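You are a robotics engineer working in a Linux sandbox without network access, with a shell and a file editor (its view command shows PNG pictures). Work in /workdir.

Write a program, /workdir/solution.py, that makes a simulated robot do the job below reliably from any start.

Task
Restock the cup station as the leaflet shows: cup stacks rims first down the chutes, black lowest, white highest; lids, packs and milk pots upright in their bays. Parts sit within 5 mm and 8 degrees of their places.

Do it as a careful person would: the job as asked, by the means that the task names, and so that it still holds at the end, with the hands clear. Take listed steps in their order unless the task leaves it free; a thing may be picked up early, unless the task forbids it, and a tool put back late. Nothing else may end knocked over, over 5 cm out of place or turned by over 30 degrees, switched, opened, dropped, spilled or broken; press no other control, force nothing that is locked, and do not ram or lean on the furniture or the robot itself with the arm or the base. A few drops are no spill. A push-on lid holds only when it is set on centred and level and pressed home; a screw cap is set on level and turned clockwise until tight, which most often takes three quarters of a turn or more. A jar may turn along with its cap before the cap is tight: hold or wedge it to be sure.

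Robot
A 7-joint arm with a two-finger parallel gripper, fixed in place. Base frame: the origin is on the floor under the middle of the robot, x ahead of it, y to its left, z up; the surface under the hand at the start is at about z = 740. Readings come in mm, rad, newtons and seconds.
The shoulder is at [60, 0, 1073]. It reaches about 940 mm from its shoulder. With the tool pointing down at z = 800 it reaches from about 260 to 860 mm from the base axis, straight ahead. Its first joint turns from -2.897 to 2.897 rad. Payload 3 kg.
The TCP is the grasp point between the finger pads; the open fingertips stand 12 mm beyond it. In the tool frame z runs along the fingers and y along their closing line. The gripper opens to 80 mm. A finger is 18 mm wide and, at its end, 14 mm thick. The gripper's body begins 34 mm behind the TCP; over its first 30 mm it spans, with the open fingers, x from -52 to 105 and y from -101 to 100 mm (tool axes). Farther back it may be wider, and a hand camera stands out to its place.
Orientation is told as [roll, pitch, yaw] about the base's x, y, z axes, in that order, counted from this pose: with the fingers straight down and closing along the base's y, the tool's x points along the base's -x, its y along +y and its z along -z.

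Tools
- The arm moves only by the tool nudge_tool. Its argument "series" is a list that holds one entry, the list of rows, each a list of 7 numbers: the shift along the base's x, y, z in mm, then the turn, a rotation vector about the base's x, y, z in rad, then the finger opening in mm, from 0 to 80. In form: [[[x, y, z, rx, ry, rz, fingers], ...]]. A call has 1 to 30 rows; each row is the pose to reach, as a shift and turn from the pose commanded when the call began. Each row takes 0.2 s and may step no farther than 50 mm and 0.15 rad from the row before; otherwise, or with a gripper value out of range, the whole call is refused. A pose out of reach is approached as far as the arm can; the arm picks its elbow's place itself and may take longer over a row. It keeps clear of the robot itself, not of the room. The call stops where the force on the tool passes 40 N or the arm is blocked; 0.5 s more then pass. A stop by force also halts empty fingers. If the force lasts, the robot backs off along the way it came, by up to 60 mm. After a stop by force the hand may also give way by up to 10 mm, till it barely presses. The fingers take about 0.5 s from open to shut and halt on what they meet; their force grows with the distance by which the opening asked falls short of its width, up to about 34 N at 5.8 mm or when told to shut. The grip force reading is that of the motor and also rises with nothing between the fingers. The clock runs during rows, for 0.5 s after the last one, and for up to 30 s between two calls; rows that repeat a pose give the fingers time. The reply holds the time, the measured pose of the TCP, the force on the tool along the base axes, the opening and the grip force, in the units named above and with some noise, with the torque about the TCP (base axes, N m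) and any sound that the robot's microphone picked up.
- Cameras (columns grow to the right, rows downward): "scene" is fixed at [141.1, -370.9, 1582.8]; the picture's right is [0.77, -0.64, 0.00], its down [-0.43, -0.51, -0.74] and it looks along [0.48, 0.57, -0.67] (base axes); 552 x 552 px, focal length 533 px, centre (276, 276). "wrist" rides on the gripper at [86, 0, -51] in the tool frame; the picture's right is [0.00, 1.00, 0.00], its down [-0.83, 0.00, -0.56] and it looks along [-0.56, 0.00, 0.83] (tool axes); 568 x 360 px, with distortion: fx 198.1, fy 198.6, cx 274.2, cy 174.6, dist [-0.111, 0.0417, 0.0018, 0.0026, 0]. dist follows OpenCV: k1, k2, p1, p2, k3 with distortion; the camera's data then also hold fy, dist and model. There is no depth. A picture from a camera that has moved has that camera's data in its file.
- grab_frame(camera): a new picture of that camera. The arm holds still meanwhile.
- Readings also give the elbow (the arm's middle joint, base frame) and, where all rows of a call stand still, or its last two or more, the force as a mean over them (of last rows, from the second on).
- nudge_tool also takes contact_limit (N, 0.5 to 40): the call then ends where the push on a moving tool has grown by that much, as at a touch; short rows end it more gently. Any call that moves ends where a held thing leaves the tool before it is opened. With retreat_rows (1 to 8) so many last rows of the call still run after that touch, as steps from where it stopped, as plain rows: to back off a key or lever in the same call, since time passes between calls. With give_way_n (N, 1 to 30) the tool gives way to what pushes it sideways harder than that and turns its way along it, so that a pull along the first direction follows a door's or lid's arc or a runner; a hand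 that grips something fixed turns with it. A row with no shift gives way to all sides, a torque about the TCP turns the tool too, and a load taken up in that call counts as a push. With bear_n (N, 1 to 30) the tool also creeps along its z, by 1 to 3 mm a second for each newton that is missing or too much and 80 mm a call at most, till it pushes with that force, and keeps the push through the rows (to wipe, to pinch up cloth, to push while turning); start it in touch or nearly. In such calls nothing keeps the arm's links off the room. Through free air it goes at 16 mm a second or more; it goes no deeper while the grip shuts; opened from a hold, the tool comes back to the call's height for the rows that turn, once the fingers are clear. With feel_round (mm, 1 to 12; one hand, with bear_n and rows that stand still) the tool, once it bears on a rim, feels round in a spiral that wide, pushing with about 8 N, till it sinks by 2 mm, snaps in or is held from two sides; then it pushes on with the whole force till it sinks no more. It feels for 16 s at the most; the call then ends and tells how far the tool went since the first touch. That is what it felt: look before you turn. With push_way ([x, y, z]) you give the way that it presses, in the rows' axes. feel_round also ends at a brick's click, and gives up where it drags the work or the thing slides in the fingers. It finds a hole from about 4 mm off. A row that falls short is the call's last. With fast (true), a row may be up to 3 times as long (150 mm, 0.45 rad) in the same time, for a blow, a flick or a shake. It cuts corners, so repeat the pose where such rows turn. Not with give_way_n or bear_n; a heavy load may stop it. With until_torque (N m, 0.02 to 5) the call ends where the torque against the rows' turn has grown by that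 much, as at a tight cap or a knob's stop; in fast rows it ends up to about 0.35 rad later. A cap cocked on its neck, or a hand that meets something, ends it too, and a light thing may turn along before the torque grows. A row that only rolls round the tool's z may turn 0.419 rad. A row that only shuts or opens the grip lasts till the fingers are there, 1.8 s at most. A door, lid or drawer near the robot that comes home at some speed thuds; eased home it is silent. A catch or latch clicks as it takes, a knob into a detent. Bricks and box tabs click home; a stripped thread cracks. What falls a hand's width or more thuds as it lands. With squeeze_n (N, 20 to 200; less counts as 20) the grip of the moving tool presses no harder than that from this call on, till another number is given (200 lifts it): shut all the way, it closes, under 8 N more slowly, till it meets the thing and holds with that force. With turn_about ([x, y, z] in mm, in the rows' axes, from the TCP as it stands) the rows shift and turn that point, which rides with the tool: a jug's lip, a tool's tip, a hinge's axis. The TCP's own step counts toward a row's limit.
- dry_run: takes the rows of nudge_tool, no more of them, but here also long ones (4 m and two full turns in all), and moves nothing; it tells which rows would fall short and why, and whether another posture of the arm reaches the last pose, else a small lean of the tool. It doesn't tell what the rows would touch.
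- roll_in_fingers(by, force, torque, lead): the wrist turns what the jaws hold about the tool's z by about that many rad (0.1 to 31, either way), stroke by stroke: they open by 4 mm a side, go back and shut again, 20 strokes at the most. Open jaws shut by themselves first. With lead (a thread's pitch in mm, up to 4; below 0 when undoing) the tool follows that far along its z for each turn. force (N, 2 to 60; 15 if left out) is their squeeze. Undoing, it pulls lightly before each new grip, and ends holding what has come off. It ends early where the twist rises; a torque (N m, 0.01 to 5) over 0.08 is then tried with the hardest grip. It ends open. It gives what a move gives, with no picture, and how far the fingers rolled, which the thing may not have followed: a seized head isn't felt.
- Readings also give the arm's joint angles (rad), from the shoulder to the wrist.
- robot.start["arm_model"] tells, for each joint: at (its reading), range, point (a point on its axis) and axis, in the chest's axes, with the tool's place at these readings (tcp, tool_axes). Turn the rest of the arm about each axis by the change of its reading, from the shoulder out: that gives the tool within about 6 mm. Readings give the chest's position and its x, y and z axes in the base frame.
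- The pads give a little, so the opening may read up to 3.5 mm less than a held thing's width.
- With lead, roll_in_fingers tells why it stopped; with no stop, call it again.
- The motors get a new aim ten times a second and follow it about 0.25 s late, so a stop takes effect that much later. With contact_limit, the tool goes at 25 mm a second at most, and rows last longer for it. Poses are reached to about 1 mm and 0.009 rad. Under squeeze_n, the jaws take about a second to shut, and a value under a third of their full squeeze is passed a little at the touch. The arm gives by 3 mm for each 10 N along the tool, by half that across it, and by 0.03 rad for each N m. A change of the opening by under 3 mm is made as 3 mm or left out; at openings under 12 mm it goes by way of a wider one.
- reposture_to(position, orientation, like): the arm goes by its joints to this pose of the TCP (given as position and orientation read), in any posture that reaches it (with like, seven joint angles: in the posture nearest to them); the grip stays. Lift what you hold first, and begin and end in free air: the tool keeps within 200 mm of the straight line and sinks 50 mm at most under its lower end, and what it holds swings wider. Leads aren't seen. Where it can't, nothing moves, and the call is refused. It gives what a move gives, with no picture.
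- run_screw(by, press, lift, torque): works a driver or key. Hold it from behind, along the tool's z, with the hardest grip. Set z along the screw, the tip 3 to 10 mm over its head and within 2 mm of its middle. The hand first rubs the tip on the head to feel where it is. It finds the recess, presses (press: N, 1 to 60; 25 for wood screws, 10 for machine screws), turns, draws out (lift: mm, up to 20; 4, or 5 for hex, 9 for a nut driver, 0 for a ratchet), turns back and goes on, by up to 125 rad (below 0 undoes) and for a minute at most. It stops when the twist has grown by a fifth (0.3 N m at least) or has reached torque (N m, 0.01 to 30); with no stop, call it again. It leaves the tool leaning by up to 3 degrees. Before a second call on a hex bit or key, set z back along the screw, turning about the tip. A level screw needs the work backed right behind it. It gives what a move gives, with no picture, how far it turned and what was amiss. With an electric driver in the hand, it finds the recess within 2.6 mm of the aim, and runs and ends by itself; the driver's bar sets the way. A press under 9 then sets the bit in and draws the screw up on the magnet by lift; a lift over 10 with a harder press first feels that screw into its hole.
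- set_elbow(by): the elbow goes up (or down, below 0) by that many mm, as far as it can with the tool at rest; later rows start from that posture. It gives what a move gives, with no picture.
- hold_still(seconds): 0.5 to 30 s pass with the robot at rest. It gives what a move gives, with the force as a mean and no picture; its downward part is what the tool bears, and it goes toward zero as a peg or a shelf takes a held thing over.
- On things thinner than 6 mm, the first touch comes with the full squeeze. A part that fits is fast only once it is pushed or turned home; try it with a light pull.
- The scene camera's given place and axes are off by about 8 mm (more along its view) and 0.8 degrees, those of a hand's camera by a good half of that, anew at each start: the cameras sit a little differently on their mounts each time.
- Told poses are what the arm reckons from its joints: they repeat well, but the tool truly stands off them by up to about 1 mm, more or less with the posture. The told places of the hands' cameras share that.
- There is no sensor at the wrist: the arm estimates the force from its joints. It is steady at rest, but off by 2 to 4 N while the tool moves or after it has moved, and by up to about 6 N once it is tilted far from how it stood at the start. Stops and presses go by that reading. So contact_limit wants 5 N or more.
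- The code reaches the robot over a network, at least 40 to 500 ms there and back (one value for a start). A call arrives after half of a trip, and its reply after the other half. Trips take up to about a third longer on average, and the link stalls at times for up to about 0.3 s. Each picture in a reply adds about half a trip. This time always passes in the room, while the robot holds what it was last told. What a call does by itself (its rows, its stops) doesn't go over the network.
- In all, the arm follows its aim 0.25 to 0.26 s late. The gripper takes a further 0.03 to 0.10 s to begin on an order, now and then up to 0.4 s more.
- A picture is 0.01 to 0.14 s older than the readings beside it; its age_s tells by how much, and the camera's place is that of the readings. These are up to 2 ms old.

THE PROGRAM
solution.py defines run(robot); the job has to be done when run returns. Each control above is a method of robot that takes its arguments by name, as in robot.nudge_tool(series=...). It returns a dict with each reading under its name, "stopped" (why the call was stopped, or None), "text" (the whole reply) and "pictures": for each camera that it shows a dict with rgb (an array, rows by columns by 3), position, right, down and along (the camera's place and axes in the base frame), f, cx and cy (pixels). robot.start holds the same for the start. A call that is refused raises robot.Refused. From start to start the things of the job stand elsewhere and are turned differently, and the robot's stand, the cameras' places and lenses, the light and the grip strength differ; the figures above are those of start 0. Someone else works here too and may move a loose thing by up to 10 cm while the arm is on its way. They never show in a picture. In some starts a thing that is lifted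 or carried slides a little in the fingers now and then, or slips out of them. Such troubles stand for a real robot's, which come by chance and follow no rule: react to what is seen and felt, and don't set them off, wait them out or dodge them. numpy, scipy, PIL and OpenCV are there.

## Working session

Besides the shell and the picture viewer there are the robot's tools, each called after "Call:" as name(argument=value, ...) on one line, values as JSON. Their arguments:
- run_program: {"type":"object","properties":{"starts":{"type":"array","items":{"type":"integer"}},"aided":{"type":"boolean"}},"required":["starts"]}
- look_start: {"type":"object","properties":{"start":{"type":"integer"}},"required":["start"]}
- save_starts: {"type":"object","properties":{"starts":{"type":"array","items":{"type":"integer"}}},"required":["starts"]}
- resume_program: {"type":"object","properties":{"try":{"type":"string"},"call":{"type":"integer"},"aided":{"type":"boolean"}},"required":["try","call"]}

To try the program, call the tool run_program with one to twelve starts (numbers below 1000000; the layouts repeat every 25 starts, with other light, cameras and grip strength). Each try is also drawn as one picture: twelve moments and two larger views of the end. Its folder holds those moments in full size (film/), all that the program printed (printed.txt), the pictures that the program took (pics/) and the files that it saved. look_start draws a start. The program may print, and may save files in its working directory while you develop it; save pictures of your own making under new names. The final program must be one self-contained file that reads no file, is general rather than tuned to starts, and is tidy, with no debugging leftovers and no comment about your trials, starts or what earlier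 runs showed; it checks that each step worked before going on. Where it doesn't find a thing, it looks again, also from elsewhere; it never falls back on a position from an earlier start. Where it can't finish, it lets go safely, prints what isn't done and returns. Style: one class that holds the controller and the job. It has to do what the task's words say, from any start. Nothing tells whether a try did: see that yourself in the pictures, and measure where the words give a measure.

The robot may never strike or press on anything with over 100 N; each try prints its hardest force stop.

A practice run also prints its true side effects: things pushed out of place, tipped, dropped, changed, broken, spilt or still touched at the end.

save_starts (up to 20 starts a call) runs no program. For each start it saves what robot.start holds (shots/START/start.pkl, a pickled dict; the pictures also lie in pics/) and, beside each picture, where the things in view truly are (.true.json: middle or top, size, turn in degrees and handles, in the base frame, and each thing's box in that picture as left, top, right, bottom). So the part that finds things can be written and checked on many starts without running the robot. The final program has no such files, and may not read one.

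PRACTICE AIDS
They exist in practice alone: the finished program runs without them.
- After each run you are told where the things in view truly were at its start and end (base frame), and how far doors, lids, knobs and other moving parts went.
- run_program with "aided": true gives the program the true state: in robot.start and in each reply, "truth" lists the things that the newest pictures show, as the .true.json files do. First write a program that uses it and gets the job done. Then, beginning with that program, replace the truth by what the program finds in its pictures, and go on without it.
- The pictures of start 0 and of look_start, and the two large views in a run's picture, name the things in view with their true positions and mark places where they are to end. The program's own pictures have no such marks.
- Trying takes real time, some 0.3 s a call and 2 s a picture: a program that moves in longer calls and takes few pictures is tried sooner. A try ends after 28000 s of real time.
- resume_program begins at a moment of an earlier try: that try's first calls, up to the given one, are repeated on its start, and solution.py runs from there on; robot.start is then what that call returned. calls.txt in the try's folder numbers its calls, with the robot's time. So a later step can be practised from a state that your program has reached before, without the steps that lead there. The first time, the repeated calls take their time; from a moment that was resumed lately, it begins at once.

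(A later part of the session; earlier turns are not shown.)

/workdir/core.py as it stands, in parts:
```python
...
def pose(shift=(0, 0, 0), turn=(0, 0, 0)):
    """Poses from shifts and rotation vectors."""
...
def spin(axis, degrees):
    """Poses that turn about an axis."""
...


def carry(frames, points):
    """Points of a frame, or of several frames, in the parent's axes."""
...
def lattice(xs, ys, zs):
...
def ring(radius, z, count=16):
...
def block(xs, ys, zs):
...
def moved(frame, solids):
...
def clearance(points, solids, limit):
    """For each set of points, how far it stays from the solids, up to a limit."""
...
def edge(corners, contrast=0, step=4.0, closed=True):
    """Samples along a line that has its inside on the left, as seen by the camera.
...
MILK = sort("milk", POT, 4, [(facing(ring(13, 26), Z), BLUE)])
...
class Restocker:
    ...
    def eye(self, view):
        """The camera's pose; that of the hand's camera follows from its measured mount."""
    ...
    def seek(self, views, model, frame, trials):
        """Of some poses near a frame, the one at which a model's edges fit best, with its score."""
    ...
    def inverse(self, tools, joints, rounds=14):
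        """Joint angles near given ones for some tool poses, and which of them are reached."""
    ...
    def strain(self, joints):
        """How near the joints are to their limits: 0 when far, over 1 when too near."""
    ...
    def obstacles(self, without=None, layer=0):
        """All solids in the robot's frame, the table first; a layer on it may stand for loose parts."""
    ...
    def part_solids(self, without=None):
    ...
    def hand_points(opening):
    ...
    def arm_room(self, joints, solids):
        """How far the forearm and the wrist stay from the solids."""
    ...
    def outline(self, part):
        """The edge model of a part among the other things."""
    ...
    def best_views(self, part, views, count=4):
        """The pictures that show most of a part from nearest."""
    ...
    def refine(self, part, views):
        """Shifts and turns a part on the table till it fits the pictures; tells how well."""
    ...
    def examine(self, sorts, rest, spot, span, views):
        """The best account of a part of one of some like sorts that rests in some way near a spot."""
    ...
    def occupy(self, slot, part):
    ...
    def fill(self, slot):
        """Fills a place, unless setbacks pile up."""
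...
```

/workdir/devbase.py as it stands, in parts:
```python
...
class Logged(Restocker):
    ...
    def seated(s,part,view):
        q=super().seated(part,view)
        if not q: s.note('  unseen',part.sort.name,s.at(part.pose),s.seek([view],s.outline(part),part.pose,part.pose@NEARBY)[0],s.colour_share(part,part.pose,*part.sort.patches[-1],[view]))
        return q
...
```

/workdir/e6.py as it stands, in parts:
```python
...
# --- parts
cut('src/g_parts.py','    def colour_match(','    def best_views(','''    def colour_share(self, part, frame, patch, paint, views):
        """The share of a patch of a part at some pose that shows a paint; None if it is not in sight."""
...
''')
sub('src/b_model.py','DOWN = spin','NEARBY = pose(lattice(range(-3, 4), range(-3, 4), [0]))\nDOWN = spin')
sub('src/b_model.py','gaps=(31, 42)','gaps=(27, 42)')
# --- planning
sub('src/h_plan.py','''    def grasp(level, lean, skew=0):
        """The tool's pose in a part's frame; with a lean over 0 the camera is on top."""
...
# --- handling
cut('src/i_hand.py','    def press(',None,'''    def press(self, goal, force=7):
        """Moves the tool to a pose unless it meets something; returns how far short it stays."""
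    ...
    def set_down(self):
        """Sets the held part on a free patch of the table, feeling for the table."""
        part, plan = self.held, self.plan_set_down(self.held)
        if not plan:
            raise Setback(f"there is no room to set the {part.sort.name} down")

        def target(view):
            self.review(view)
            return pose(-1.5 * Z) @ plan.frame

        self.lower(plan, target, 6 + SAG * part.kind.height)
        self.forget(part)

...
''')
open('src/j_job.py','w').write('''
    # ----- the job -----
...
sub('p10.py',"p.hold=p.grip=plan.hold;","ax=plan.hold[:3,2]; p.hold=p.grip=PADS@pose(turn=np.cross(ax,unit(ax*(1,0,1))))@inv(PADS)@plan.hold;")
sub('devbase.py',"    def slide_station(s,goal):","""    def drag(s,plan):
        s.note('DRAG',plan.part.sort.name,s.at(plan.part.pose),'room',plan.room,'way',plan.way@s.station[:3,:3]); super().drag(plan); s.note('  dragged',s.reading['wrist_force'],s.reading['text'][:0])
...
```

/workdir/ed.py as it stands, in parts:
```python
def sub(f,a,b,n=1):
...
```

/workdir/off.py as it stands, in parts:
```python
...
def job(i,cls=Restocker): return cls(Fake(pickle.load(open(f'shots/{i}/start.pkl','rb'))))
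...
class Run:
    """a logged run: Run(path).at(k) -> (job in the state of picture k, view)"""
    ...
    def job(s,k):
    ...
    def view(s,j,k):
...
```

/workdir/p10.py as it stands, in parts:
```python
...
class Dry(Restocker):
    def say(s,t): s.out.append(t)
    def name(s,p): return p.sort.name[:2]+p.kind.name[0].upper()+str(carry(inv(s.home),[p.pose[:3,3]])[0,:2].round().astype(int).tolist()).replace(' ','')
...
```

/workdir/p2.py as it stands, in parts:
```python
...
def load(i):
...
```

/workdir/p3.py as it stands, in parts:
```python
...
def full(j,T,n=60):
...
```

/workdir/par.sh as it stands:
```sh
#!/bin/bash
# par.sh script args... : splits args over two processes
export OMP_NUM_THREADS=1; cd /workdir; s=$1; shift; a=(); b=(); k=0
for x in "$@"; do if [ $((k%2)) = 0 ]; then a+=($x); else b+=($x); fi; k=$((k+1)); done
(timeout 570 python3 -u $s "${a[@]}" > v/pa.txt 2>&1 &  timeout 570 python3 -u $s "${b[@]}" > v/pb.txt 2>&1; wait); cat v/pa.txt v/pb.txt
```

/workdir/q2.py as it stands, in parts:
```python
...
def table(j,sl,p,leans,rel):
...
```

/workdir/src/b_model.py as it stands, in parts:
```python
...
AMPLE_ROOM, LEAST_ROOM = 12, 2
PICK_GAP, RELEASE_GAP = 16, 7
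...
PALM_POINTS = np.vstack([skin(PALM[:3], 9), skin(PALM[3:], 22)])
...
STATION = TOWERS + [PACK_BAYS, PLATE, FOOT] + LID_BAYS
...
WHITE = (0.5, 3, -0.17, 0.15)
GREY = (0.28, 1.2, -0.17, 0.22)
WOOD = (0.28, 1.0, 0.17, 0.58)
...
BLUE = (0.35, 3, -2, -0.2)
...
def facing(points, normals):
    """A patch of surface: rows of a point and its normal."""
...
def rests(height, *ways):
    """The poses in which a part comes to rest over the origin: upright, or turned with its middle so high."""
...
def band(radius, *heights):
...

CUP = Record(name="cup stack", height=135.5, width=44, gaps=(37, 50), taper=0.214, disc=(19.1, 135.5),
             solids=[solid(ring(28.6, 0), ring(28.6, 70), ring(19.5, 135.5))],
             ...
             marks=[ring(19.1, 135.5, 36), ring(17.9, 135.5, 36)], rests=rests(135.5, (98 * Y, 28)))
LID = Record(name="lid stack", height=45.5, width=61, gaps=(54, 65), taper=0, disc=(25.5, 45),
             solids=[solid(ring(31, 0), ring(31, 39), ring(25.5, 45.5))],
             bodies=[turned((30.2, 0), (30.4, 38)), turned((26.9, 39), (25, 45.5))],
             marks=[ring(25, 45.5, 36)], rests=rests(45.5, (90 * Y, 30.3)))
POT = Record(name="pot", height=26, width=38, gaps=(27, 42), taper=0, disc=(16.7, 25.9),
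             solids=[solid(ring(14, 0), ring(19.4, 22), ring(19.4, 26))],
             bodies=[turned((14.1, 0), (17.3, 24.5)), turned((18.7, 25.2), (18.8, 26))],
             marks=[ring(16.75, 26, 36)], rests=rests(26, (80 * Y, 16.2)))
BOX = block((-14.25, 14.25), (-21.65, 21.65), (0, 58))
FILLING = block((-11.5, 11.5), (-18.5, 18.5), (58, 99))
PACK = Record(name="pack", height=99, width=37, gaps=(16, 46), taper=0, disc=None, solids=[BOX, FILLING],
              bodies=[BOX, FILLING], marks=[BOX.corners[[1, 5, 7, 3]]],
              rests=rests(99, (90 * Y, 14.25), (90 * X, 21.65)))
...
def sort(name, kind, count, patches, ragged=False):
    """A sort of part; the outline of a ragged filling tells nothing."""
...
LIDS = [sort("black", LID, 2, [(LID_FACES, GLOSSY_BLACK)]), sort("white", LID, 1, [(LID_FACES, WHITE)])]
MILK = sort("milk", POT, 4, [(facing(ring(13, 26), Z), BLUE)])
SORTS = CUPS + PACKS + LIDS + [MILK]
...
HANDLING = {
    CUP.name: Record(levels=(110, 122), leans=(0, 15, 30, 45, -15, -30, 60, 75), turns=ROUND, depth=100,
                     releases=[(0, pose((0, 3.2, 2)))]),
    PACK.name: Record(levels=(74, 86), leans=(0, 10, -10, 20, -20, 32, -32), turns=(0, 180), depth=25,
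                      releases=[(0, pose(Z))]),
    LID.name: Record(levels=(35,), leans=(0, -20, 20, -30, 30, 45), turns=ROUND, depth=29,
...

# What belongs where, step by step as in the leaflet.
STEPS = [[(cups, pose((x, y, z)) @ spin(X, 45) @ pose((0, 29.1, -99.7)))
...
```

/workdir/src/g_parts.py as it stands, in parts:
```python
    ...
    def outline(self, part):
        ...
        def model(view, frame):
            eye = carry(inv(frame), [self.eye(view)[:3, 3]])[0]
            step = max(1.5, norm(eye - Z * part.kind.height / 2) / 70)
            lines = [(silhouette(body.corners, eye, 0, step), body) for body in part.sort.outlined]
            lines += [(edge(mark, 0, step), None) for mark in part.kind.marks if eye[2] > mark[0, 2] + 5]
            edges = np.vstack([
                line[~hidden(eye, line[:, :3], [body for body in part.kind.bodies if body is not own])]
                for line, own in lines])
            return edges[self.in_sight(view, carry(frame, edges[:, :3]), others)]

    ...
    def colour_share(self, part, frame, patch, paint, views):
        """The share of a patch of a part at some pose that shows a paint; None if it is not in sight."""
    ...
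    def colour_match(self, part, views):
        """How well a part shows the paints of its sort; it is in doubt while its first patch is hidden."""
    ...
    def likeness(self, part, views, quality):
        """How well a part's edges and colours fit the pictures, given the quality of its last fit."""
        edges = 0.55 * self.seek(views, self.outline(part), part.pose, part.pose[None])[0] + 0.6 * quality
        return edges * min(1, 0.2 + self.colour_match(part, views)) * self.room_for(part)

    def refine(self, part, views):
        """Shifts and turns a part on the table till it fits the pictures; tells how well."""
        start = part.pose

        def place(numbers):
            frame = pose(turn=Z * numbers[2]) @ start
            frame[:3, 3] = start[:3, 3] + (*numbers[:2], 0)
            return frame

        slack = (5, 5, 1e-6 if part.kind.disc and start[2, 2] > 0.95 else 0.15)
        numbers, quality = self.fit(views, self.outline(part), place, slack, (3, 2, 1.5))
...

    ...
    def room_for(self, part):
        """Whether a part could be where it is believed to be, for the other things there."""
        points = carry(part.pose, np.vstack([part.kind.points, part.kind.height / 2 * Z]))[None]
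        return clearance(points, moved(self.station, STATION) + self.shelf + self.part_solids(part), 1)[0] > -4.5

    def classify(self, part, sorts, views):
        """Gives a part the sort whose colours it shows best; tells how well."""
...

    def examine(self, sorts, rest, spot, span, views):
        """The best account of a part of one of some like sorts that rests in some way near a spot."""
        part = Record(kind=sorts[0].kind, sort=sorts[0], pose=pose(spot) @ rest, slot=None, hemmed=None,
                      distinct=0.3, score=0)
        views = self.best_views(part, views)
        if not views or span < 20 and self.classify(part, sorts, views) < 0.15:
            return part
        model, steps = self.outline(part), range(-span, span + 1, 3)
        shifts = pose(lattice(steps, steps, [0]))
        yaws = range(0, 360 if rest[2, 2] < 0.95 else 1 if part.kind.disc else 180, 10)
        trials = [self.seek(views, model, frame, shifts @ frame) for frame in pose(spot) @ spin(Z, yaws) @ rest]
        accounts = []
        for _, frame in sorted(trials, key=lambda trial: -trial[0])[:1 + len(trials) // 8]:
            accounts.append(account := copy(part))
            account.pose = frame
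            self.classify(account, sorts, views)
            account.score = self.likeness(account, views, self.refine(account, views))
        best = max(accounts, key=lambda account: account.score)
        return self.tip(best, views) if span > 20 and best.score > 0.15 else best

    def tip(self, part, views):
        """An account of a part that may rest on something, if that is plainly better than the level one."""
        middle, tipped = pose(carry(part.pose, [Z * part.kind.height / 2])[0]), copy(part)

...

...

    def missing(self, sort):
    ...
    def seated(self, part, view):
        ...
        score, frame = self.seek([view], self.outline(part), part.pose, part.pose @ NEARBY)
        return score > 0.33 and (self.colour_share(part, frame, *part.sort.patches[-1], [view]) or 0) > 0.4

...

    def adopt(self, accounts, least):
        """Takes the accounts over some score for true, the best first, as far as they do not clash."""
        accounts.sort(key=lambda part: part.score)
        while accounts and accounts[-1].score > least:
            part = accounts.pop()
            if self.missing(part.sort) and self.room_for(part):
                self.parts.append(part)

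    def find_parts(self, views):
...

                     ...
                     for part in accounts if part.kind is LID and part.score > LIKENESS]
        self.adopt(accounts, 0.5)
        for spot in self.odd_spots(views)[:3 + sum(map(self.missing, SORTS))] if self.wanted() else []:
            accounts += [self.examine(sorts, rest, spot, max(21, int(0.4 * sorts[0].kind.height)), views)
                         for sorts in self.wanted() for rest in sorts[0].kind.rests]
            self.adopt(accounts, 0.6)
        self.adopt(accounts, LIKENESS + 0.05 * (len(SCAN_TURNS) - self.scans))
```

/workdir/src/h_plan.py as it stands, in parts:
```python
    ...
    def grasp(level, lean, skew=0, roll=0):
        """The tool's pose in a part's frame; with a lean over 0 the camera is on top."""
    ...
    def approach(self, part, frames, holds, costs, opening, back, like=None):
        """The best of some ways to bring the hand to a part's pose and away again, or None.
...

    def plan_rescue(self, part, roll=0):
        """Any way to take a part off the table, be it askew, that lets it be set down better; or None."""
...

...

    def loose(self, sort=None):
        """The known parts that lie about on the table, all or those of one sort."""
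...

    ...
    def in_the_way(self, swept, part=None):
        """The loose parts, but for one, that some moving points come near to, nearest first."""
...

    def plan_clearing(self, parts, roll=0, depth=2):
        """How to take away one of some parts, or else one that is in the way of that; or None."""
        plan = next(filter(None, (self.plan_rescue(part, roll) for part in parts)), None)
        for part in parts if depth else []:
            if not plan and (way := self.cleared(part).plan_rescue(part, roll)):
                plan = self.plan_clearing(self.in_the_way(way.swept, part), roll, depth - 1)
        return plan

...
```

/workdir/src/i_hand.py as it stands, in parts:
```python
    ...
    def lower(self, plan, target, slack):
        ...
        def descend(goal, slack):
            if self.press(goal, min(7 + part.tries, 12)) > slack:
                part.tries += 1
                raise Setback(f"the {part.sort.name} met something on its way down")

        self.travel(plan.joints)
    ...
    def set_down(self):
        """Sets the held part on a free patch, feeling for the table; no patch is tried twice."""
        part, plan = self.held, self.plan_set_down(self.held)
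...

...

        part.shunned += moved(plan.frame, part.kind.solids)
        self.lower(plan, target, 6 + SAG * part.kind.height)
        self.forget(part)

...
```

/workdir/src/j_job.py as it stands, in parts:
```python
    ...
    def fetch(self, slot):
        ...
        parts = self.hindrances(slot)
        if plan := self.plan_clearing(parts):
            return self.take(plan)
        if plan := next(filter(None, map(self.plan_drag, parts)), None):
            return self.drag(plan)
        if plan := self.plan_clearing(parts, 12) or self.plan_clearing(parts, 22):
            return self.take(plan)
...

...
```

```bash
cd /workdir; python3 - <<'EOF'
from ed import sub
# model
sub('src/b_model.py','''disc=(19.1, 135.5),''','''disc=(19.1, 135.5), sure=0.5,''')
sub('src/b_model.py','''disc=(25.5, 45),''','''disc=(25.5, 45), sure=0.5,''')
sub('src/b_model.py','''disc=(16.7, 25.9),''','''disc=(16.7, 25.9), sure=0.55,''')
sub('src/b_model.py','''disc=None, solids=[BOX, FILLING],
              bodies=''','''disc=None, sure=0.75,
              solids=[BOX, FILLING], bodies=''')
sub('src/b_model.py','''marks=[ring(16.75, 26, 36)], rests=rests(26, (80 * Y, 16.2)))''','''marks=[ring(16.75, 26, 36), ring(14, 0, 36)], rests=rests(26, (80 * Y, 16.2), (180 * Y, 13)))''')
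sub('src/b_model.py','''[(facing(ring(13, 26), Z), BLUE)])''','''[(facing(ring(13, 26), Z), BLUE), (band(15, 7), PALE)])''')
sub('src/b_model.py','''GREY = (''','''PALE = (0.25, 3, -0.25, 0.25)
GREY = (''')
sub('src/b_model.py','''# What belongs where''','''# The leans at which a part is taken to be stood up, and those at which it is taken to be laid elsewhere.
STANDING_LEANS = (0, 12, -12, 25, -25, 37, -37, 45, 53, -50, 65, 80)
LAYING_LEANS = (75, 90, 105, 130, 138, -75, -105, -130)

# What belongs where''')
# detector
sub('src/g_parts.py','''            lines += [(edge(mark, 0, step), None) for mark in part.kind.marks if eye[2] > mark[0, 2] + 5]
''','''            lines += [(edge(mark, 0, step), None) for mark in part.kind.marks
                      if (eye[2] > mark[0, 2] + 5 if mark[0, 2] else eye[2] < -5)]
''')
sub('src/g_parts.py','''360 if rest[2, 2] < 0.95 else''','''360 if abs(rest[2, 2]) < 0.95 else''')
sub('src/g_parts.py','''start[2, 2] > 0.95 else''','''abs(start[2, 2]) > 0.95 else''')
sub('src/g_parts.py','''        return score > 0.33 and (self.colour_share(part, frame, *part.sort.patches[-1], [view]) or 0) > 0.4''','''        top = max(part.sort.patches, key=lambda patch: patch[0][0, 2])
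        return score > 0.33 and (self.colour_share(part, frame, *top, [view]) or 0) > 0.4''')
sub('src/g_parts.py','''    def adopt(self, accounts, least):
        """Takes the accounts over some score for true, the best first, as far as they do not clash."""
        accounts.sort(key=lambda part: part.score)
        while accounts and accounts[-1].score > least:
            part = accounts.pop()
            if self.missing(part.sort) and self.room_for(part):
                self.parts.append(part)
''','''    def adopt(self, accounts, least=None):
        """Takes the accounts that are sure, or over some score, for true: the best first, and none that clash."""
        for part in sorted(accounts, key=lambda part: -part.score):
            if part.score > (least or part.kind.sure) and self.missing(part.sort) and self.room_for(part):
                self.parts.append(part)
''')
sub('src/g_parts.py','''        self.adopt(accounts, 0.5)
''','''        self.adopt(accounts)
''')
sub('src/g_parts.py','''            self.adopt(accounts, 0.6)
''','''            self.adopt(accounts)
''')
sub('src/g_parts.py','''self.shelf + self.part_solids(part), 1)[0] > -4.5''','''self.shelf + self.part_solids(), 1)[0] > -4.5''')
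sub('src/g_parts.py','''"""Whether a part could be where it is believed to be, for the other things there."""''','''"""Whether an account of a part leaves room for the things that are known."""''')
# planning
s=open('src/h_plan.py').read()
a=s.index('    def plan_rescue('); b=s.index('    def loose(')
s=s[:a]+'''    def plan_rescue(self, part, leans=STANDING_LEANS, roll=0):
        """Any way to take a part off the table, be it askew, that lets it be set down better; or None."""
        kind, standing = part.kind, leans is STANDING_LEANS
        levels = (74, 90) if kind is PACK else HANDLING[kind.name].levels if standing else [0.45 * kind.height]
        grips = np.array(list(product(levels, leans, range(0, 360, 10), {roll, -roll})), float)
        if standing:
            grips = grips[carry(self.grasp(*grips.T), PALM_POINTS[::4])[..., 2].min(1) > 8]
        heights, slants, skews, _ = grips.T
        costs, widths = np.abs(slants) / 40 + (heights - levels[0]) / 10, np.full(len(grips), kind.width)
        turns, grips[:, 2] = spin(Z, skews * (kind is not PACK)), skews * (kind is PACK)
        if kind is PACK:
            costs += np.abs((grips[:, 2] + 45) % 90 - 45) / (8 if part.pose[2, 2] > 0.9 else 1)
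            widths[np.abs(grips[:, 2] % 180 - 90) < 25] = 25
        plans = [self.approach(part, part.pose @ turns[rows], inv(self.grasp(*grips[rows].T)), costs[rows],
                               width + PICK_GAP, 50 * Z) for width in set(widths) for rows in [widths == width]]
        return max(filter(None, plans), key=lambda plan: plan.merit, default=None)

    def plan_drag(self, part):
        """How to draw a part that rests flat into the open with the shut fingers on its top, or None."""
        upright = part.pose[2, 2] > 0.9
        if part.kind is not (LID if upright else PACK):
            return None
        body = carry(part.pose, part.kind.points)
        top = np.r_[carry(part.pose, [0.3 * part.kind.height * Z])[0, :2], body[:, 2].max()]
        leans, yaws, _ = lattice((0, 15, -15, 30, -30), range(0, 360, 10), [0]).T
        tools = pose(top + 4 * Z) @ self.grasp(0 * leans, leans, yaws)
        plan = self.approach(part, part.pose, inv(tools) @ part.pose, np.abs(leans) / 10, 0, 50 * Z)
        if not plan:
            return None
        solids, shares, tool = self.obstacles(part)[1:], np.linspace(0, 1, 9)[:, None], plan.frame @ inv(plan.hold)
        hand = carry(tool, self.hand_points(0))
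        least = min(LEAST_ROOM, clearance(body[None], solids, 10)[0] - 1)
        ways = np.vstack([ring(length, 0, 24) for length in (50, 90, 130)])
        joints, reached = self.inverse(pose(1.3 * ways) @ tool, plan.joints, 18)
        ways = [way for way in ways[reached & (self.strain(joints) < 1) & (self.arm_room(joints, solids) > 8)]
                if carry(inv(self.station), [top + way])[0, 1] > -160
                and clearance(body + (shares * way)[:, None], solids, 10).min() > least
                and clearance(hand + (shares * way)[:, None], solids, 10).min() > LEAST_ROOM]
        plan.way = max(ways, default=None, key=lambda way: clearance((body + way)[None], solids, 80)[0]
                       - norm(way) / 10 - self.awkward(top + way))
        return plan if ways else None

    def awkward(self, points):
        """How far points lie from where the arm works best, in cm."""
        return np.abs(norm(points - self.shoulder, axis=-1) - 600) / 10

    def plan_set_down(self, part):
        """How to stand the held part on a free patch of the table, or else to lay it there; or None."""
        spots = carry(self.station, lattice(range(-500, 501, 20), range(-168, 121, 18), [0]))
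        taken = moved(self.station, STATION) + moved(self.home, STATION) + self.shelf
        taken += self.part_solids(part) + part.shunned
        if part.kind is not POT:
            taken += moved(self.station, [block((-230, 230), (-400, 0), (0, 100))])
        free = clearance(spots[:, None] + np.outer((5, 20, 80), Z), taken, 110) - part.kind.width / 2
        costs = self.awkward(spots) / 6 + norm(spots - part.pose[:3, 3], axis=1) / 150 - free / 8
        best = [k for k in np.argsort(costs) if free[k] > 12][:150]
        best = best[::len(best) // 60 + 1]
        for rest in [np.eye(4)] + [part.kind.rests[1] @ spin(Z, side) for side in (0, 180) if part.kind.disc]:
            turns = spin(Z, range(0, 360, 20)) @ rest
            frames = (pose(spots[best])[:, None] @ turns).reshape(-1, 4, 4)
            overhead = clearance(carry(frames, [100 * Z]) + 60 * Z, taken, 80)
            if plan := self.approach(part, frames, part.hold, np.repeat(costs[best], len(turns)) - overhead / 20,
                                     part.gap + PICK_GAP, 50 * Z, self.joints()):
                return plan
        return None

'''+s[b:]
open('src/h_plan.py','w').write(s)
sub('src/h_plan.py','''    def plan_clearing(self, parts, roll=0, depth=2):''','''    def plan_clearing(self, parts, depth=2, **manner):''')
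sub('src/h_plan.py','''(self.plan_rescue(part, roll) for part in parts)''','''(self.plan_rescue(part, **manner) for part in parts)''')
sub('src/h_plan.py','''.plan_rescue(part, roll)):
                plan = self.plan_clearing(self.in_the_way(way.swept, part), roll, depth - 1)''','''.plan_rescue(part, **manner)):
                plan = self.plan_clearing(self.in_the_way(way.swept, part), depth - 1, **manner)''')
sub('src/j_job.py','''        if plan := self.plan_clearing(parts):
            return''','''        fallen = [part for part in parts if part.kind.disc and part.pose[2, 2] < 0.9]
        if plan := self.plan_clearing(parts) or self.plan_clearing(fallen, leans=LAYING_LEANS):
            return''')
sub('src/j_job.py','''self.plan_clearing(parts, 12) or self.plan_clearing(parts, 22)''','''self.plan_clearing(parts, roll=12) or self.plan_clearing(parts, roll=22)''')
sub('src/i_hand.py','''        """Sets the held part on a free patch, feeling for the table; no patch is tried twice."""''','''        """Sets the held part on a free patch of the table, feeling for the table."""''')
sub('src/i_hand.py','''        part.shunned += moved(plan.frame, part.kind.solids)
''','')
sub('src/i_hand.py','''                part.tries += 1
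''','''                part.tries += 1
                part.shunned += moved(plan.frame, part.kind.solids)
''')
sub('devbase.py',"*part.sort.patches[-1],[view]","*max(part.sort.patches,key=lambda p:p[0][0,2]),[view]")
EOF
./build.sh devbase.py; grep -n "plan_clearing\|plan_rescue" src/*.py | cut -c1-140; ./par.sh z3.py 015_start5:22,23,24:milk:15:-178 015_start5:305,306,307:milk:0:-178 014_start2:77,78,79:milk:480:-148 014_start3:57,58,59:milk:366:-155 015_start11:22,23,24:milk:66:-149 015_start5:44,45,46:stirrer:445:-85;  python3 s3.py 015_start5:30,31,32 015_start5:44,45,46
```

```text
src/h_plan.py:123:    def plan_rescue(self, part, leans=STANDING_LEANS, roll=0):
src/h_plan.py:211:    def plan_clearing(self, parts, depth=2, **manner):
src/h_plan.py:213:        plan = next(filter(None, (self.plan_rescue(part, **manner) for part in parts)), None)
src/h_plan.py:215:            if not plan and (way := self.cleared(part).plan_rescue(part, **manner)):
src/h_plan.py:216:                plan = self.plan_clearing(self.in_the_way(way.swept, part), depth - 1, **manner)
src/h_plan.py:233:        plan = self.imagine([part], chutes, station).plan_rescue(part)
src/j_job.py:63:        plan = self.plan_clearing(hemmed)
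src/j_job.py:71:            plan = self.plan_clearing(blockers)
src/j_job.py:93:        if plan := self.plan_clearing(parts) or self.plan_clearing(fallen, leans=LAYING_LEANS):
src/j_job.py:97:        if plan := self.plan_clearing(parts, roll=12) or self.plan_clearing(parts, roll=22):
015_start5 milk 0.09 (e0.50 z1.00 [  29. -179.   13.] 0.1s) 0.30 (e0.42 z0.17 [  31. -179.   16.] 1.1s) 0.33 (e0.59 z-1.00 [  33. -177.   13.] 0.2s)
014_start2 milk 0.11 (e0.54 z1.00 [ 481. -150.   13.] 0.1s) 0.49 (e0.58 z0.17 [ 478. -149.   16.] 1.1s) 0.35 (e0.57 z-1.00 [ 479. -150.   13.] 0.1s)
015_start11 milk 0.91 (e0.84 z1.00 [  66. -149.   13.] 0.2s) 0.56 (e0.48 z0.17 [  60. -135.   16.] 1.1s) 0.14 (e0.65 z-1.00 [  64. -147.   13.] 0.1s)
015_start5 milk 0.13 (e0.67 z1.00 [   5. -165.   13.] 0.1s) 0.27 (e0.41 z0.17 [   4. -162.   16.] 1.1s) 0.51 (e0.80 z-1.00 [   5. -161.   13.] 0.2s)
014_start3 milk 0.14 (e0.34 z1.00 [ 381. -157.   13.] 0.2s) 0.76 (e0.69 z0.17 [ 378. -159.   16.] 1.2s) 0.25 (e0.40 z-1.00 [ 376. -158.   13.] 0.2s)
015_start5 stirrer 0.09 (e0.36 z1.00 [ 451. -107.   50.] 1.8s) 0.33 (e0.36 z0.00 [ 464. -124.   14.] 2.6s) 0.34 (e0.47 z0.00 [ 458. -128.   22.] 2.8s)
015_start5 [30, 31, 32] ['coffee pack', 'milk pot']
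  odd [[414.0, -134.0], [378.0, -168.0], [374.0, -66.0], [604.0, -252.0], [280.0, -98.0], [226.0, -194.0], [298.0, 100.0], [218.0, -110.0]]
   * coffee pack 1.07 [390. -93.  14.] axes z [-1.  0.  0.] (array([-0.93,  0.45, -0.25]), 'coffee pack', 90)
     coffee pack 0.62 [ 399. -127.   50.] axes z [0. 0. 1.] None
     coffee pack 0.62 [ 399. -127.   50.] axes z [0. 0. 1.] None
     coffee pack 0.55 [397. -97.  22.] axes z [-0.1  1.   0. ] (array([ 7.15,  2.27, -7.74]), 'coffee pack', 90)
   * milk pot 0.46 [ 604. -229.   16.] axes z [-1.  -0.   0.2] None
   12 s
015_start5 [44, 45, 46] ['stirrer pack']
  odd [[474.0, -172.0], [404.0, -206.0], [458.0, -88.0], [466.0, -122.0], [516.0, -6.0], [278.0, 102.0], [542.0, -104.0], [232.0, -192.0]]
   * stirrer pack 0.43 [ 459. -133.   22.] axes z [0. 1. 0.] (array([-0.06,  0.21,  0.35]), 'stirrer pack', 90)
     stirrer pack 0.43 [ 459. -133.   22.] axes z [0. 1. 0.] (array([-0.06,  0.21,  0.35]), 'stirrer pack', 90)
     stirrer pack 0.43 [ 459. -133.   22.] axes z [0. 1. 0.] (array([-0.06,  0.21,  0.35]), 'stirrer pack', 90)
     stirrer pack 0.37 [ 466. -130.   14.] axes z [-1.  0.  0.] (array([2.61, 6.59, 7.75]), 'stirrer pack', 90)
     stirrer pack 0.33 [ 464. -124.   14.] axes z [-1.  0.  0.] (array([-2.54,  9.33,  7.75]), 'stirrer pack', 90)
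   29 s
```

View /workdir/v/a.png

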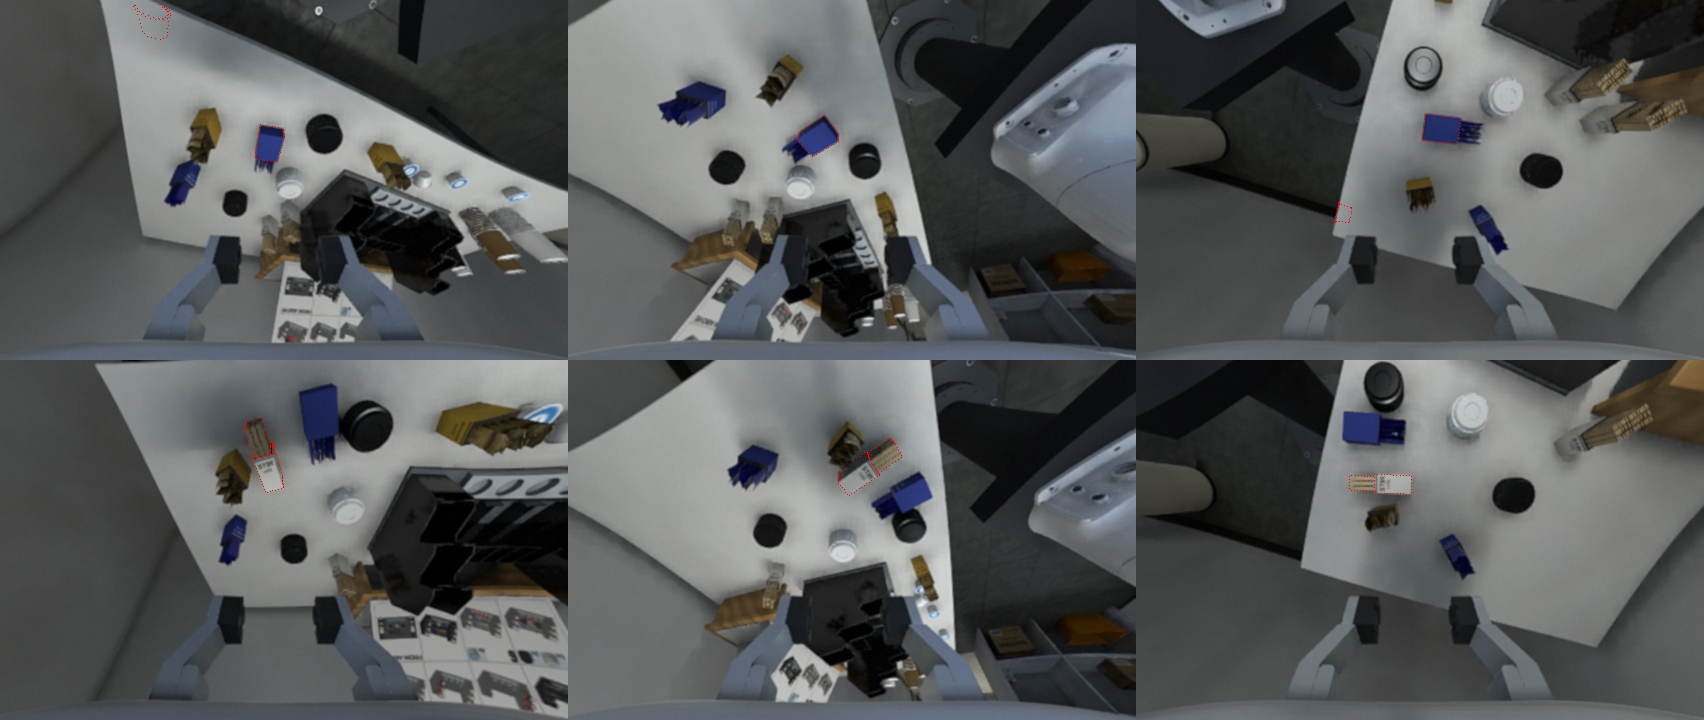

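```bash
cd /workdir; cat > z6.py <<'EOF'
from off import *
r=Run('015_start5'); j=r.job(30); vs=[r.view(j,k) for k in (30,31,32)]
p=j.examine([MILK],POT.rests[1],carry(j.station,[(604,-252,0)])[0],21,vs); print(p.score)
bv=j.best_views(p,vs); m=j.outline(p)
for v in vs: print(v.n,len(m(v,p.pose)),j.seek([v],m,p.pose,p.pose[None])[0],[j.colour_share(p,p.pose,*pa,[v]) for pa in MILK.patches],v.grain)
print([v.n for v in bv],j.refine(p,bv))
q=Record(kind=POT,sort=MILK,pose=pose(carry(j.station,[(604,-252,0)])[0])@POT.rests[1]); print([v.n for v in j.best_views(q,vs)])
EOF
python3 z6.py
```

```text
0.46226416883602284
30 55 0.17476347599874073 [np.float64(0.0), np.float64(1.0)] 2.326244592666626
31 0 0.0 [None, None] 2.8874430656433105
32 45 0.6796288486001025 [None, np.float64(1.0)] 2.2017974853515625
[30, 32] 0.42310752010926966
[32]
```

```bash
cd /workdir; python3 - <<'EOF'
from ed import sub
s=open('src/g_parts.py').read()
a=s.index('    def examine('); b=s.index('    def tip(')
s=s[:a]+'''    def examine(self, sorts, rest, spot, span, views):
        """The best account of a part of one of some like sorts that rests in some way near a spot."""
        part = Record(kind=sorts[0].kind, sort=sorts[0], pose=pose(spot) @ rest, slot=None, hemmed=None,
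                      distinct=0.3, score=0)
        near = self.best_views(part, views)
        if not near or span < 20 and self.classify(part, sorts, near) < 0.15:
            return part
        model, steps = self.outline(part), range(-span, span + 1, 3)
        shifts = pose(lattice(steps, steps, [0]))
        yaws = range(0, 360 if abs(rest[2, 2]) < 0.95 else 1 if part.kind.disc else 180, 10)
        trials = [self.seek(near, model, frame, shifts @ frame) for frame in pose(spot) @ spin(Z, yaws) @ rest]
        accounts = []
        for _, frame in sorted(trials, key=lambda trial: -trial[0])[:1 + len(trials) // 8]:
            accounts.append(account := copy(part))
            account.pose = frame
            near = self.best_views(account, views) if span > 20 else near
            self.classify(account, sorts, near)
            account.score = self.likeness(account, near, self.refine(account, near))
        best = max(accounts, key=lambda account: account.score)
        return self.tip(best, self.best_views(best, views)) if span > 20 and best.score > 0.15 else best

'''+s[b:]
open('src/g_parts.py','w').write(s)
sub('src/g_parts.py','''        return edges * min(1, 0.2 + self.colour_match(part, views)) * self.room_for(part)''','''        witnesses = min(1, 0.7 * len(views))
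        return edges * witnesses * min(1, 0.2 + self.colour_match(part, views)) * self.room_for(part)''')
EOF
./build.sh devbase.py; python3 s3.py 015_start5:30,31,32 015_start5:22,23,24 014_start2:77,78,79 014_start2:49,50,51| grep -v odd | cut -c1-120 & ./par.sh o12.py 9 20 12 19 | sed 's/np.float64//g; s/shelf[^]]*\]//'; wait; cat p10.py | head -60
```

```text
015_start5 [30, 31, 32] ['coffee pack', 'milk pot']
   * coffee pack 1.07 [390. -93.  14.] axes z [-1.  0.  0.] (array([-0.93,  0.45, -0.25]), 'coffee pack', 90)
     coffee pack 0.62 [ 399. -127.   50.] axes z [0. 0. 1.] None
     coffee pack 0.62 [ 399. -127.   50.] axes z [0. 0. 1.] None
     coffee pack 0.55 [397. -97.  22.] axes z [-0.1  1.   0. ] (array([ 7.15,  2.27, -7.74]), 'coffee pack', 90)
     milk pot 0.24 [ 400. -156.   16.] axes z [-1.   0.   0.2] None
   22 s
015_start5 [22, 23, 24] ['milk pot']
     milk pot 0.34 [  33. -177.   13.] axes z [-0.  0. -1.] None
     milk pot 0.3 [  32. -179.   16.] axes z [-1.   0.   0.2] None
     milk pot 0.21 [-185. -130.   16.] axes z [-1.   0.   0.2] None
     milk pot 0.13 [ 128. -290.   13.] axes z [-0.  0. -1.] None
     milk pot 0.09 [  36. -174.   13.] axes z [0. 0. 1.] None
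   11 s
014_start2 [77, 78, 79] ['black lid stack', 'milk pot']
   * milk pot 0.48 [ 478. -149.   16.] axes z [-1.   0.   0.2] None
     milk pot 0.35 [ 479. -149.   13.] axes z [-0.  0. -1.] None
     milk pot 0.31 [ 200. -128.   16.] axes z [-1.   0.   0.2] None
     black lid stack 0.28 [ 587. -272.   30.] axes z [-1.  0.  0.] None
     milk pot 0.26 [381. -91.  16.] axes z [-1.   0.   0.2] None
   24 s
014_start2 [49, 50, 51] ['black lid stack']
   * black lid stack 0.8 [ 480. -130.   30.] axes z [-1.  0.  0.] (array([-0.16,  0.17,  0.7 ]), 'black espres', 90)
     black lid stack 0.47 [ 480. -126.   23.] axes z [0. 0. 1.] (array([-2.38,  2.72,  8.25]), 'black espres', 90)
     black lid stack 0.21 [ 375. -271.   23.] axes z [0. 0. 1.] None
     black lid stack 0.08 [ 486. -260.   23.] axes z [0. 0. 1.] None
     black lid stack 0 [294. 226.  23.] axes z [0. 0. 1.] None
   5 s
9  19 min {'cup': (0.64, 0.23), 'pac': (0.76, 0.18), 'lid': (0.68, 0.36), 'pot': (0.87, 0.0)} err [2.92 0.64] 0.97 0.5 66.5
12  19 min {'cup': (0.55, 0.39), 'pac': (0.84, 0.16), 'lid': (0.64, 0.33), 'pot': (0.76, 0.0)} err [2.7  2.39] 1.27 0.2 24.0
20  19 min {'cup': (0.63, 0.26), 'pac': (0.87, 0.16), 'lid': (0.62, 0.45), 'pot': (0.9, 0.0)} err [3.06 0.63] 1.52 0.3 58.0
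19  19 min {'cup': (0.67, 0.19), 'pac': (0.6, 0.19), 'lid': (0.64, 0.42), 'pot': (0.75, 0.22)} err [2.7  0.62] 1.29 0.2 59.1
from p2 import *
from p9 import setq
# offline dry run of the job's decisions
class Dry(Restocker):
    def say(s,t): s.out.append(t)
    def name(s,p): return p.sort.name[:2]+p.kind.name[0].upper()+str(carry(inv(s.home),[p.pose[:3,3]])[0,:2].round().astype(int).tolist()).replace(' ','')
    def travel(s,q):
        t=time.time(); r=s.find_route(q); z=carry(inv(s.station),s.forward(np.array(r))[0][:,:3,3]); 0 and z[:,2].max()>(350 if s.held.kind is CUP else 290 if s.held.kind is PACK else 170) and s.say(f"(z{z[:,2].max():.0f})"); setq(s,q,s.reading['grip_width'])
        if time.time()-t>8: s.say(f'(route {time.time()-t:.0f}s)')
    def withdraw(s): pass
    def forget(s,p): pass
    def grip(s,o): s.reading=dict(s.reading,grip_width=o)
    def take(s,plan):
        p=plan.part; s.grip(plan.opening); s.travel(plan.joints); ax=plan.hold[:3,2]; p.hold=p.grip=PADS@pose(turn=np.cross(ax,unit(ax*(1,0,1))))@inv(PADS)@plan.hold; p.hemmed=None; p.tries=0; p.gap=plan.opening-PICK_GAP-1; s.grip(p.gap); s.held=p
        if not s.errand:
            g=inv(plan.hold)@DOWN if 0 else inv(plan.hold)@PADS@inv(DOWN); a=Rotation.from_matrix(g[:3,:3]).as_euler('ZYX',degrees=True)
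            s.say(f'RESCUE {s.name(p)} r{plan.room:.0f} lv{g[2,3]:.0f} sk{a[0]:.0f} le{a[1]:.0f} ro{a[2]:.0f}')
        elif plan.room<5: s.say(f'pick{s.name(p)} r{plan.room:.0f}')
    def put(s,slot,plan):
        s.travel(plan.joints); p=s.held; s.held=None; p.slot=slot; slot.part=p; p.pose=s.station@slot.seat; s.grip(plan.opening)
        n=[k for k,x in enumerate(s.slots) if x is slot][0]
        s.say(f'{n}'+(f'(r{plan.room:.0f})' if plan.room<4 else ''))
    def set_down(s):
        p=s.held; plan=s.plan_set_down(p)
        if not plan: raise Setback('no set down')
        s.travel(plan.joints); s.held=None; p.pose=plan.frame; p.hemmed=None; s.say(f'->{s.name(p)} r{plan.room:.0f}')
    def slide_station(s,goal):
        q,ok=s.postures((s.station@pose(150*Z)@DIVIDER)[None]); q2,ok2=s.postures(np.array([s.station@DIVIDER,goal@DIVIDER])); s.grip(16); s.travel(q[0])
        s.say(f'SLIDE {err(s.home,goal)[:2]} {ok.all() and ok2.all()} {s.strain(q2).max():.1f}'); s.shift_station(goal); setq(s,s.postures((s.station@pose(150*Z)@DIVIDER)[None])[0][0],16)
    def report(s,t):
        s.say(f'!!{t}'); s.n+=1
        if s.n>3: raise RuntimeError
if __name__=='__main__':
  for i in map(int,sys.argv[1:]):
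    j=load(i); j.__class__=Dry; j.out=[]; j.n=0; j.robot.Refused=KeyError; t=time.time()
    try:
        for st in j.slots: j.fill(st)
    except RuntimeError: pass
    print(i,f'{time.time()-t:.0f}s',' '.join(j.out),flush=True)
```

```bash
cd /workdir; cat > p12.py <<'EOF'
from p10 import *
class Dry2(Dry):
    def take(s,plan): super().take(plan); plan.part.shunned=[]
    def set_down(s): p=s.held; super().set_down(); s.say(f'z{p.pose[2,2]:.1f}')
    def drag(s,plan): s.say(f'DRAG{(plan.way@s.station[:3,:3]).round()[:2]}'); plan.part.pose=pose(plan.way)@plan.part.pose; plan.part.hemmed=None
    def wanted(s): return []
rng=np.random.default_rng(int(sys.argv[1]))
for i in map(int,sys.argv[1:]):
  for k,rest in ((14,1),(18,1),(18,2),(11,1),(11,2),(5,1)):
    j=load(i); j.__class__=Dry2; j.out=[]; j.n=0; j.robot.Refused=KeyError; t=time.time(); slot=j.slots[k]
    spots=[p.pose[:3,3] for p in j.parts if p.kind is slot.sort.kind]; j.parts=[]
    for q in j.slots[:k]: j.occupy(q,Record(kind=q.sort.kind,sort=q.sort))
    p=Record(kind=slot.sort.kind,sort=slot.sort,slot=None,hemmed=None)
    while True:
        p.pose=pose(spots[rng.integers(len(spots))]+np.r_[rng.uniform(-40,40,2),0])@spin(Z,rng.uniform(0,360))@p.kind.rests[rest]
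        if clearance(carry(p.pose,p.kind.points)[None],moved(j.station,STATION)+j.shelf,5)[0]>0: break
    j.parts.append(p); n0=j.name(p); ax=np.round(p.pose[:3,2]@j.station[:3,:3],1)
    try: j.fill(slot)
    except RuntimeError: pass
    print(i,n0,rest,ax,f'{time.time()-t:.0f}s',' '.join(j.out)[:250],flush=True)
EOF
sed -i 's/p.hemmed=None; p.tries=0;/p.hemmed=None; p.tries=0; p.shunned=[];/' p10.py; ./par.sh p12.py 1 2 3 4 5 6 7 8 11 12
```

```text
1 whL[314,-132] 1 [0.3 1.  0. ] 6s 14
1 miP[227,-244] 1 [0.9 0.5 0.2] 1s 18
1 miP[-179,-215] 2 [ 0.  0. -1.] 1s RESCUE miP[-179,-215] r5 lv12 sk180 le-50 ro180 !!no set down !!no set down !!no set down !!no set down
1 suP[317,-77] 1 [1.  0.3 0. ] 1s RESCUE suP[317,-77] r9 lv74 sk180 le80 ro0 ->suP[340,30] r12 z1.0 11
1 suP[364,-18] 2 [-0.8  0.6  0. ] 2s DRAG[24. 44.] DRAG[50.  1.] RESCUE suP[438,27] r12 lv74 sk90 le65 ro0 ->suP[500,-42] r12 z1.0 11
1 whC[-393,85] 1 [ 1.   0.  -0.1] 3s RESCUE whC[-393,85] r9 lv61 sk180 le75 ro180 ->whC[-406,-181] r12 z-0.1 5
3 whL[356,-208] 1 [0.3 1.  0. ] 3s 14
3 miP[-11,-168] 1 [-1.  -0.1  0.2] 1s RESCUE miP[-11,-168] r10 lv23 sk0 le53 ro0 18
3 miP[61,-180] 2 [-0.  0. -1.] 1s RESCUE miP[61,-180] r5 lv12 sk180 le-50 ro180 !!no set down !!no set down !!no set down !!no set down
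3 suP[279,137] 1 [ 0.6 -0.8  0. ] 1s RESCUE suP[279,137] r7 lv74 sk180 le65 ro0 ->suP[340,12] r12 z1.0 11
3 suP[254,11] 2 [ 0.6 -0.8  0. ] 1s RESCUE suP[254,11] r12 lv74 sk-90 le-37 ro0 ->suP[340,-6] r12 z1.0 11
3 whC[-439,154] 1 [ 0.  -1.  -0.1] 1s 5
5 whL[319,-48] 1 [-1.  -0.2  0. ] 5s RESCUE whL[319,-48] r12 lv20 sk180 le75 ro180 ->whL[401,-33] r12 z0.0 RESCUE whL[401,-33] r12 lv35 sk0 le65 ro0 14
5 miP[-256,-244] 1 [-0.9 -0.4  0.2] 1s 18
5 miP[-52,-174] 2 [-0.  0. -1.] 1s RESCUE miP[-52,-174] r5 lv12 sk180 le-50 ro180 !!no set down !!no set down !!no set down !!no set down
5 suP[398,-178] 1 [1.  0.2 0. ] 1s RESCUE suP[398,-178] r9 lv74 sk180 le80 ro0 ->suP[440,-42] r12 z1.0 11
5 suP[294,139] 2 [-0.6  0.8  0. ] 3s DRAG[  70. -109.] RESCUE suP[364,29] r10 lv74 sk100 le80 ro0 ->suP[480,-60] r12 z1.0 11
5 whC[-252,-200] 1 [-0.6  0.8 -0.1] 1s 5
7 whL[249,-207] 1 [ 0.9 -0.5  0. ] 2s pickwhL[249,-207] r5 14
7 miP[14,-190] 1 [0.5 0.8 0.2] 6s RESCUE miP[14,-190] r11 lv12 sk0 le-75 ro0 ->miP[308,8] r11 z0.2 18
7 miP[135,-184] 2 [-0. -0. -1.] 1s RESCUE miP[135,-184] r5 lv12 sk180 le-50 ro180 !!no set down !!no set down !!no set down !!no set down
7 suP[449,1] 1 [-0.5 -0.9  0. ] 1s RESCUE suP[449,1] r9 lv74 sk180 le80 ro0 ->suP[460,-6] r12 z1.0 11
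7 suP[237,210] 2 [ 0.9 -0.4  0. ] 1s RESCUE suP[237,210] r10 lv74 sk-90 le-37 ro0 ->suP[340,30] r12 z1.0 11
/workdir/core.py:1703: UserWarning: Gimbal lock detected. Setting third angle to zero since it is not possible to uniquely determine all angles.
  return self.take(plan)
/workdir/p10.py:26: UserWarning: Gimbal lock detected. Setting third angle to zero since it is not possible to uniquely determine all angles.
  s.travel(plan.joints); s.held=None; p.pose=plan.frame; p.hemmed=None; s.say(f'->{s.name(p)} r{plan.room:.0f}')
7 whC[-282,36] 1 [ 0.1 -1.  -0.1] 3s RESCUE whC[-282,36] r2 lv61 sk0 le90 ro0 ->whC[420,-24] r9 z1.0 5
11 whL[454,6] 1 [ 0. -1.  0.] 2s 14
11 miP[295,-57] 1 [-0.9 -0.3  0.2] 2s RESCUE miP[295,-57] r9 lv12 sk180 le75 ro180 ->miP[332,-163] r9 z0.2 pickmiP[332,-163] r5 18(r3)
11 miP[126,-135] 2 [ 0. -0. -1.] 1s RESCUE miP[126,-135] r5 lv12 sk180 le-50 ro180 !!no set down !!no set down !!no set down !!no set down
11 suP[319,-9] 1 [0.7 0.7 0. ] 1s RESCUE suP[319,-9] r9 lv74 sk180 le80 ro0 ->suP[340,-168] r12 z1.0 11
11 suP[231,113] 2 [ 0.9 -0.3  0. ] 1s RESCUE suP[231,113] r12 lv74 sk90 le65 ro0 ->suP[340,-168] r12 z1.0 11
11 whC[-393,-63] 1 [-0.   1.  -0.1] 1s 5
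2 whL[206,-214] 1 [-1.   0.2  0. ] 1s pickwhL[206,-214] r5 14
2 miP[-131,-211] 1 [-0.9 -0.4  0.2] 1s 18
2 miP[-500,4] 2 [ 0. -0. -1.] 1s RESCUE miP[-500,4] r5 lv12 sk180 le-50 ro180 !!no set down !!no set down !!no set down !!no set down
2 suP[-40,-202] 1 [1.  0.3 0. ] 1s RESCUE suP[-40,-202] r9 lv74 sk180 le80 ro0 ->suP[340,30] r12 z1.0 11
2 suP[279,270] 2 [ 0.4 -0.9  0. ] 2s RESCUE suP[279,270] r12 lv74 sk-90 le-50 ro0 ->suP[340,30] r12 z1.0 11
2 whC[-351,-71] 1 [-0.2 -1.  -0.1] 3s 5
4 whL[123,-142] 1 [-0.9 -0.4  0. ] 1s 14
4 miP[294,-6] 1 [ 0.9 -0.3  0.2] 2s 18
4 miP[327,-76] 2 [ 0.  0. -1.] 1s RESCUE miP[327,-76] r5 lv12 sk180 le-50 ro180 !!no set down !!no set down !!no set down !!no set down
4 suP[363,24] 1 [-0.6  0.8  0. ] 2s DRAG[ -0. -50.] DRAG[ 43. -25.] RESCUE suP[406,-51] r9 lv74 sk180 le80 ro0 ->suP[460,-78] r12 z1.0 11
4 suP[373,59] 2 [ 0.8 -0.6  0. ] 1s RESCUE suP[373,59] r12 lv74 sk-90 le-37 ro0 ->suP[360,-42] r12 z1.0 11
4 whC[-266,-20] 1 [ 0.2  1.  -0.1] 3s !!there is no way to bring a white cup stack to its place !!there is no way to bring a white cup stack to its place !!there is no way to bring a white cup stack to its place
6 whL[320,-180] 1 [-0.4  0.9  0. ] 6s RESCUE whL[320,-180] r11 lv35 sk0 le65 ro0 14
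6 miP[183,-204] 1 [-0.1 -1.   0.2] 1s 18
6 miP[29,-183] 2 [ 0.  0. -1.] 1s RESCUE miP[29,-183] r5 lv12 sk180 le-50 ro180 !!no set down !!no set down !!no set down !!no set down
6 suP[483,-24] 1 [-0. -1.  0.] 1s RESCUE suP[483,-24] r9 lv74 sk180 le80 ro0 ->suP[340,-168] r12 z1.0 11
6 suP[380,292] 2 [-1.   0.3  0. ] 3s !!there is no way to bring a sugar pack to its place !!there is no way to bring a sugar pack to its place !!there is no way to bring a sugar pack to its place
6 whC[-365,266] 1 [ 0.8  0.5 -0.1] 3s !!there is no way to bring a white cup stack to its place !!there is no way to bring a white cup stack to its place !!there is no way to bring a white cup stack to its place
8 whL[180,-197] 1 [0.5 0.9 0. ] 4s RESCUE whL[180,-197] r12 lv20 sk180 le75 ro180 ->whL[319,-178] r12 z0.0 RESCUE whL[319,-178] r12 lv35 sk0 le-37 ro0 14
8 miP[-184,-143] 1 [ 0.8 -0.5  0.2] 7s pickmiP[-184,-143] r5 18(r3)
8 miP[-121,-201] 2 [ 0. -0. -1.] 1s RESCUE miP[-121,-201] r5 lv12 sk180 le-50 ro180 !!no set down !!no set down !!no set down !!no set down
8 suP[569,-110] 1 [-1.  -0.1  0. ] 1s RESCUE suP[569,-110] r9 lv74 sk180 le80 ro0 ->suP[340,-168] r12 z1.0 11
8 suP[459,-51] 2 [ 0.7 -0.7  0. ] 1s RESCUE suP[459,-51] r12 lv74 sk90 le65 ro0 ->suP[340,-168] r12 z1.0 11
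8 whC[-250,-45] 1 [-0.9  0.4 -0.1] 1s 5
12 whL[349,-96] 1 [1.  0.2 0. ] 2s 14
12 miP[-47,-215] 1 [-0.4 -0.9  0.2] 1s RESCUE miP[-47,-215] r10 lv23 sk0 le53 ro0 18
12 miP[355,4] 2 [-0.  0. -1.] 1s RESCUE miP[355,4] r5 lv12 sk180 le-50 ro180 !!no set down !!no set down !!no set down !!no set down
12 suP[349,-179] 1 [ 1. -0.  0.] 1s RESCUE suP[349,-179] r9 lv74 sk180 le80 ro0 ->suP[340,-168] r12 z1.0 11
12 suP[389,70] 2 [ 0.6 -0.8  0. ] 2s RESCUE suP[389,70] r12 lv74 sk-90 le-37 ro0 ->suP[340,-168] r12 z1.0 11
12 whC[-323,-64] 1 [-0.  -1.  -0.1] 1s 5
```

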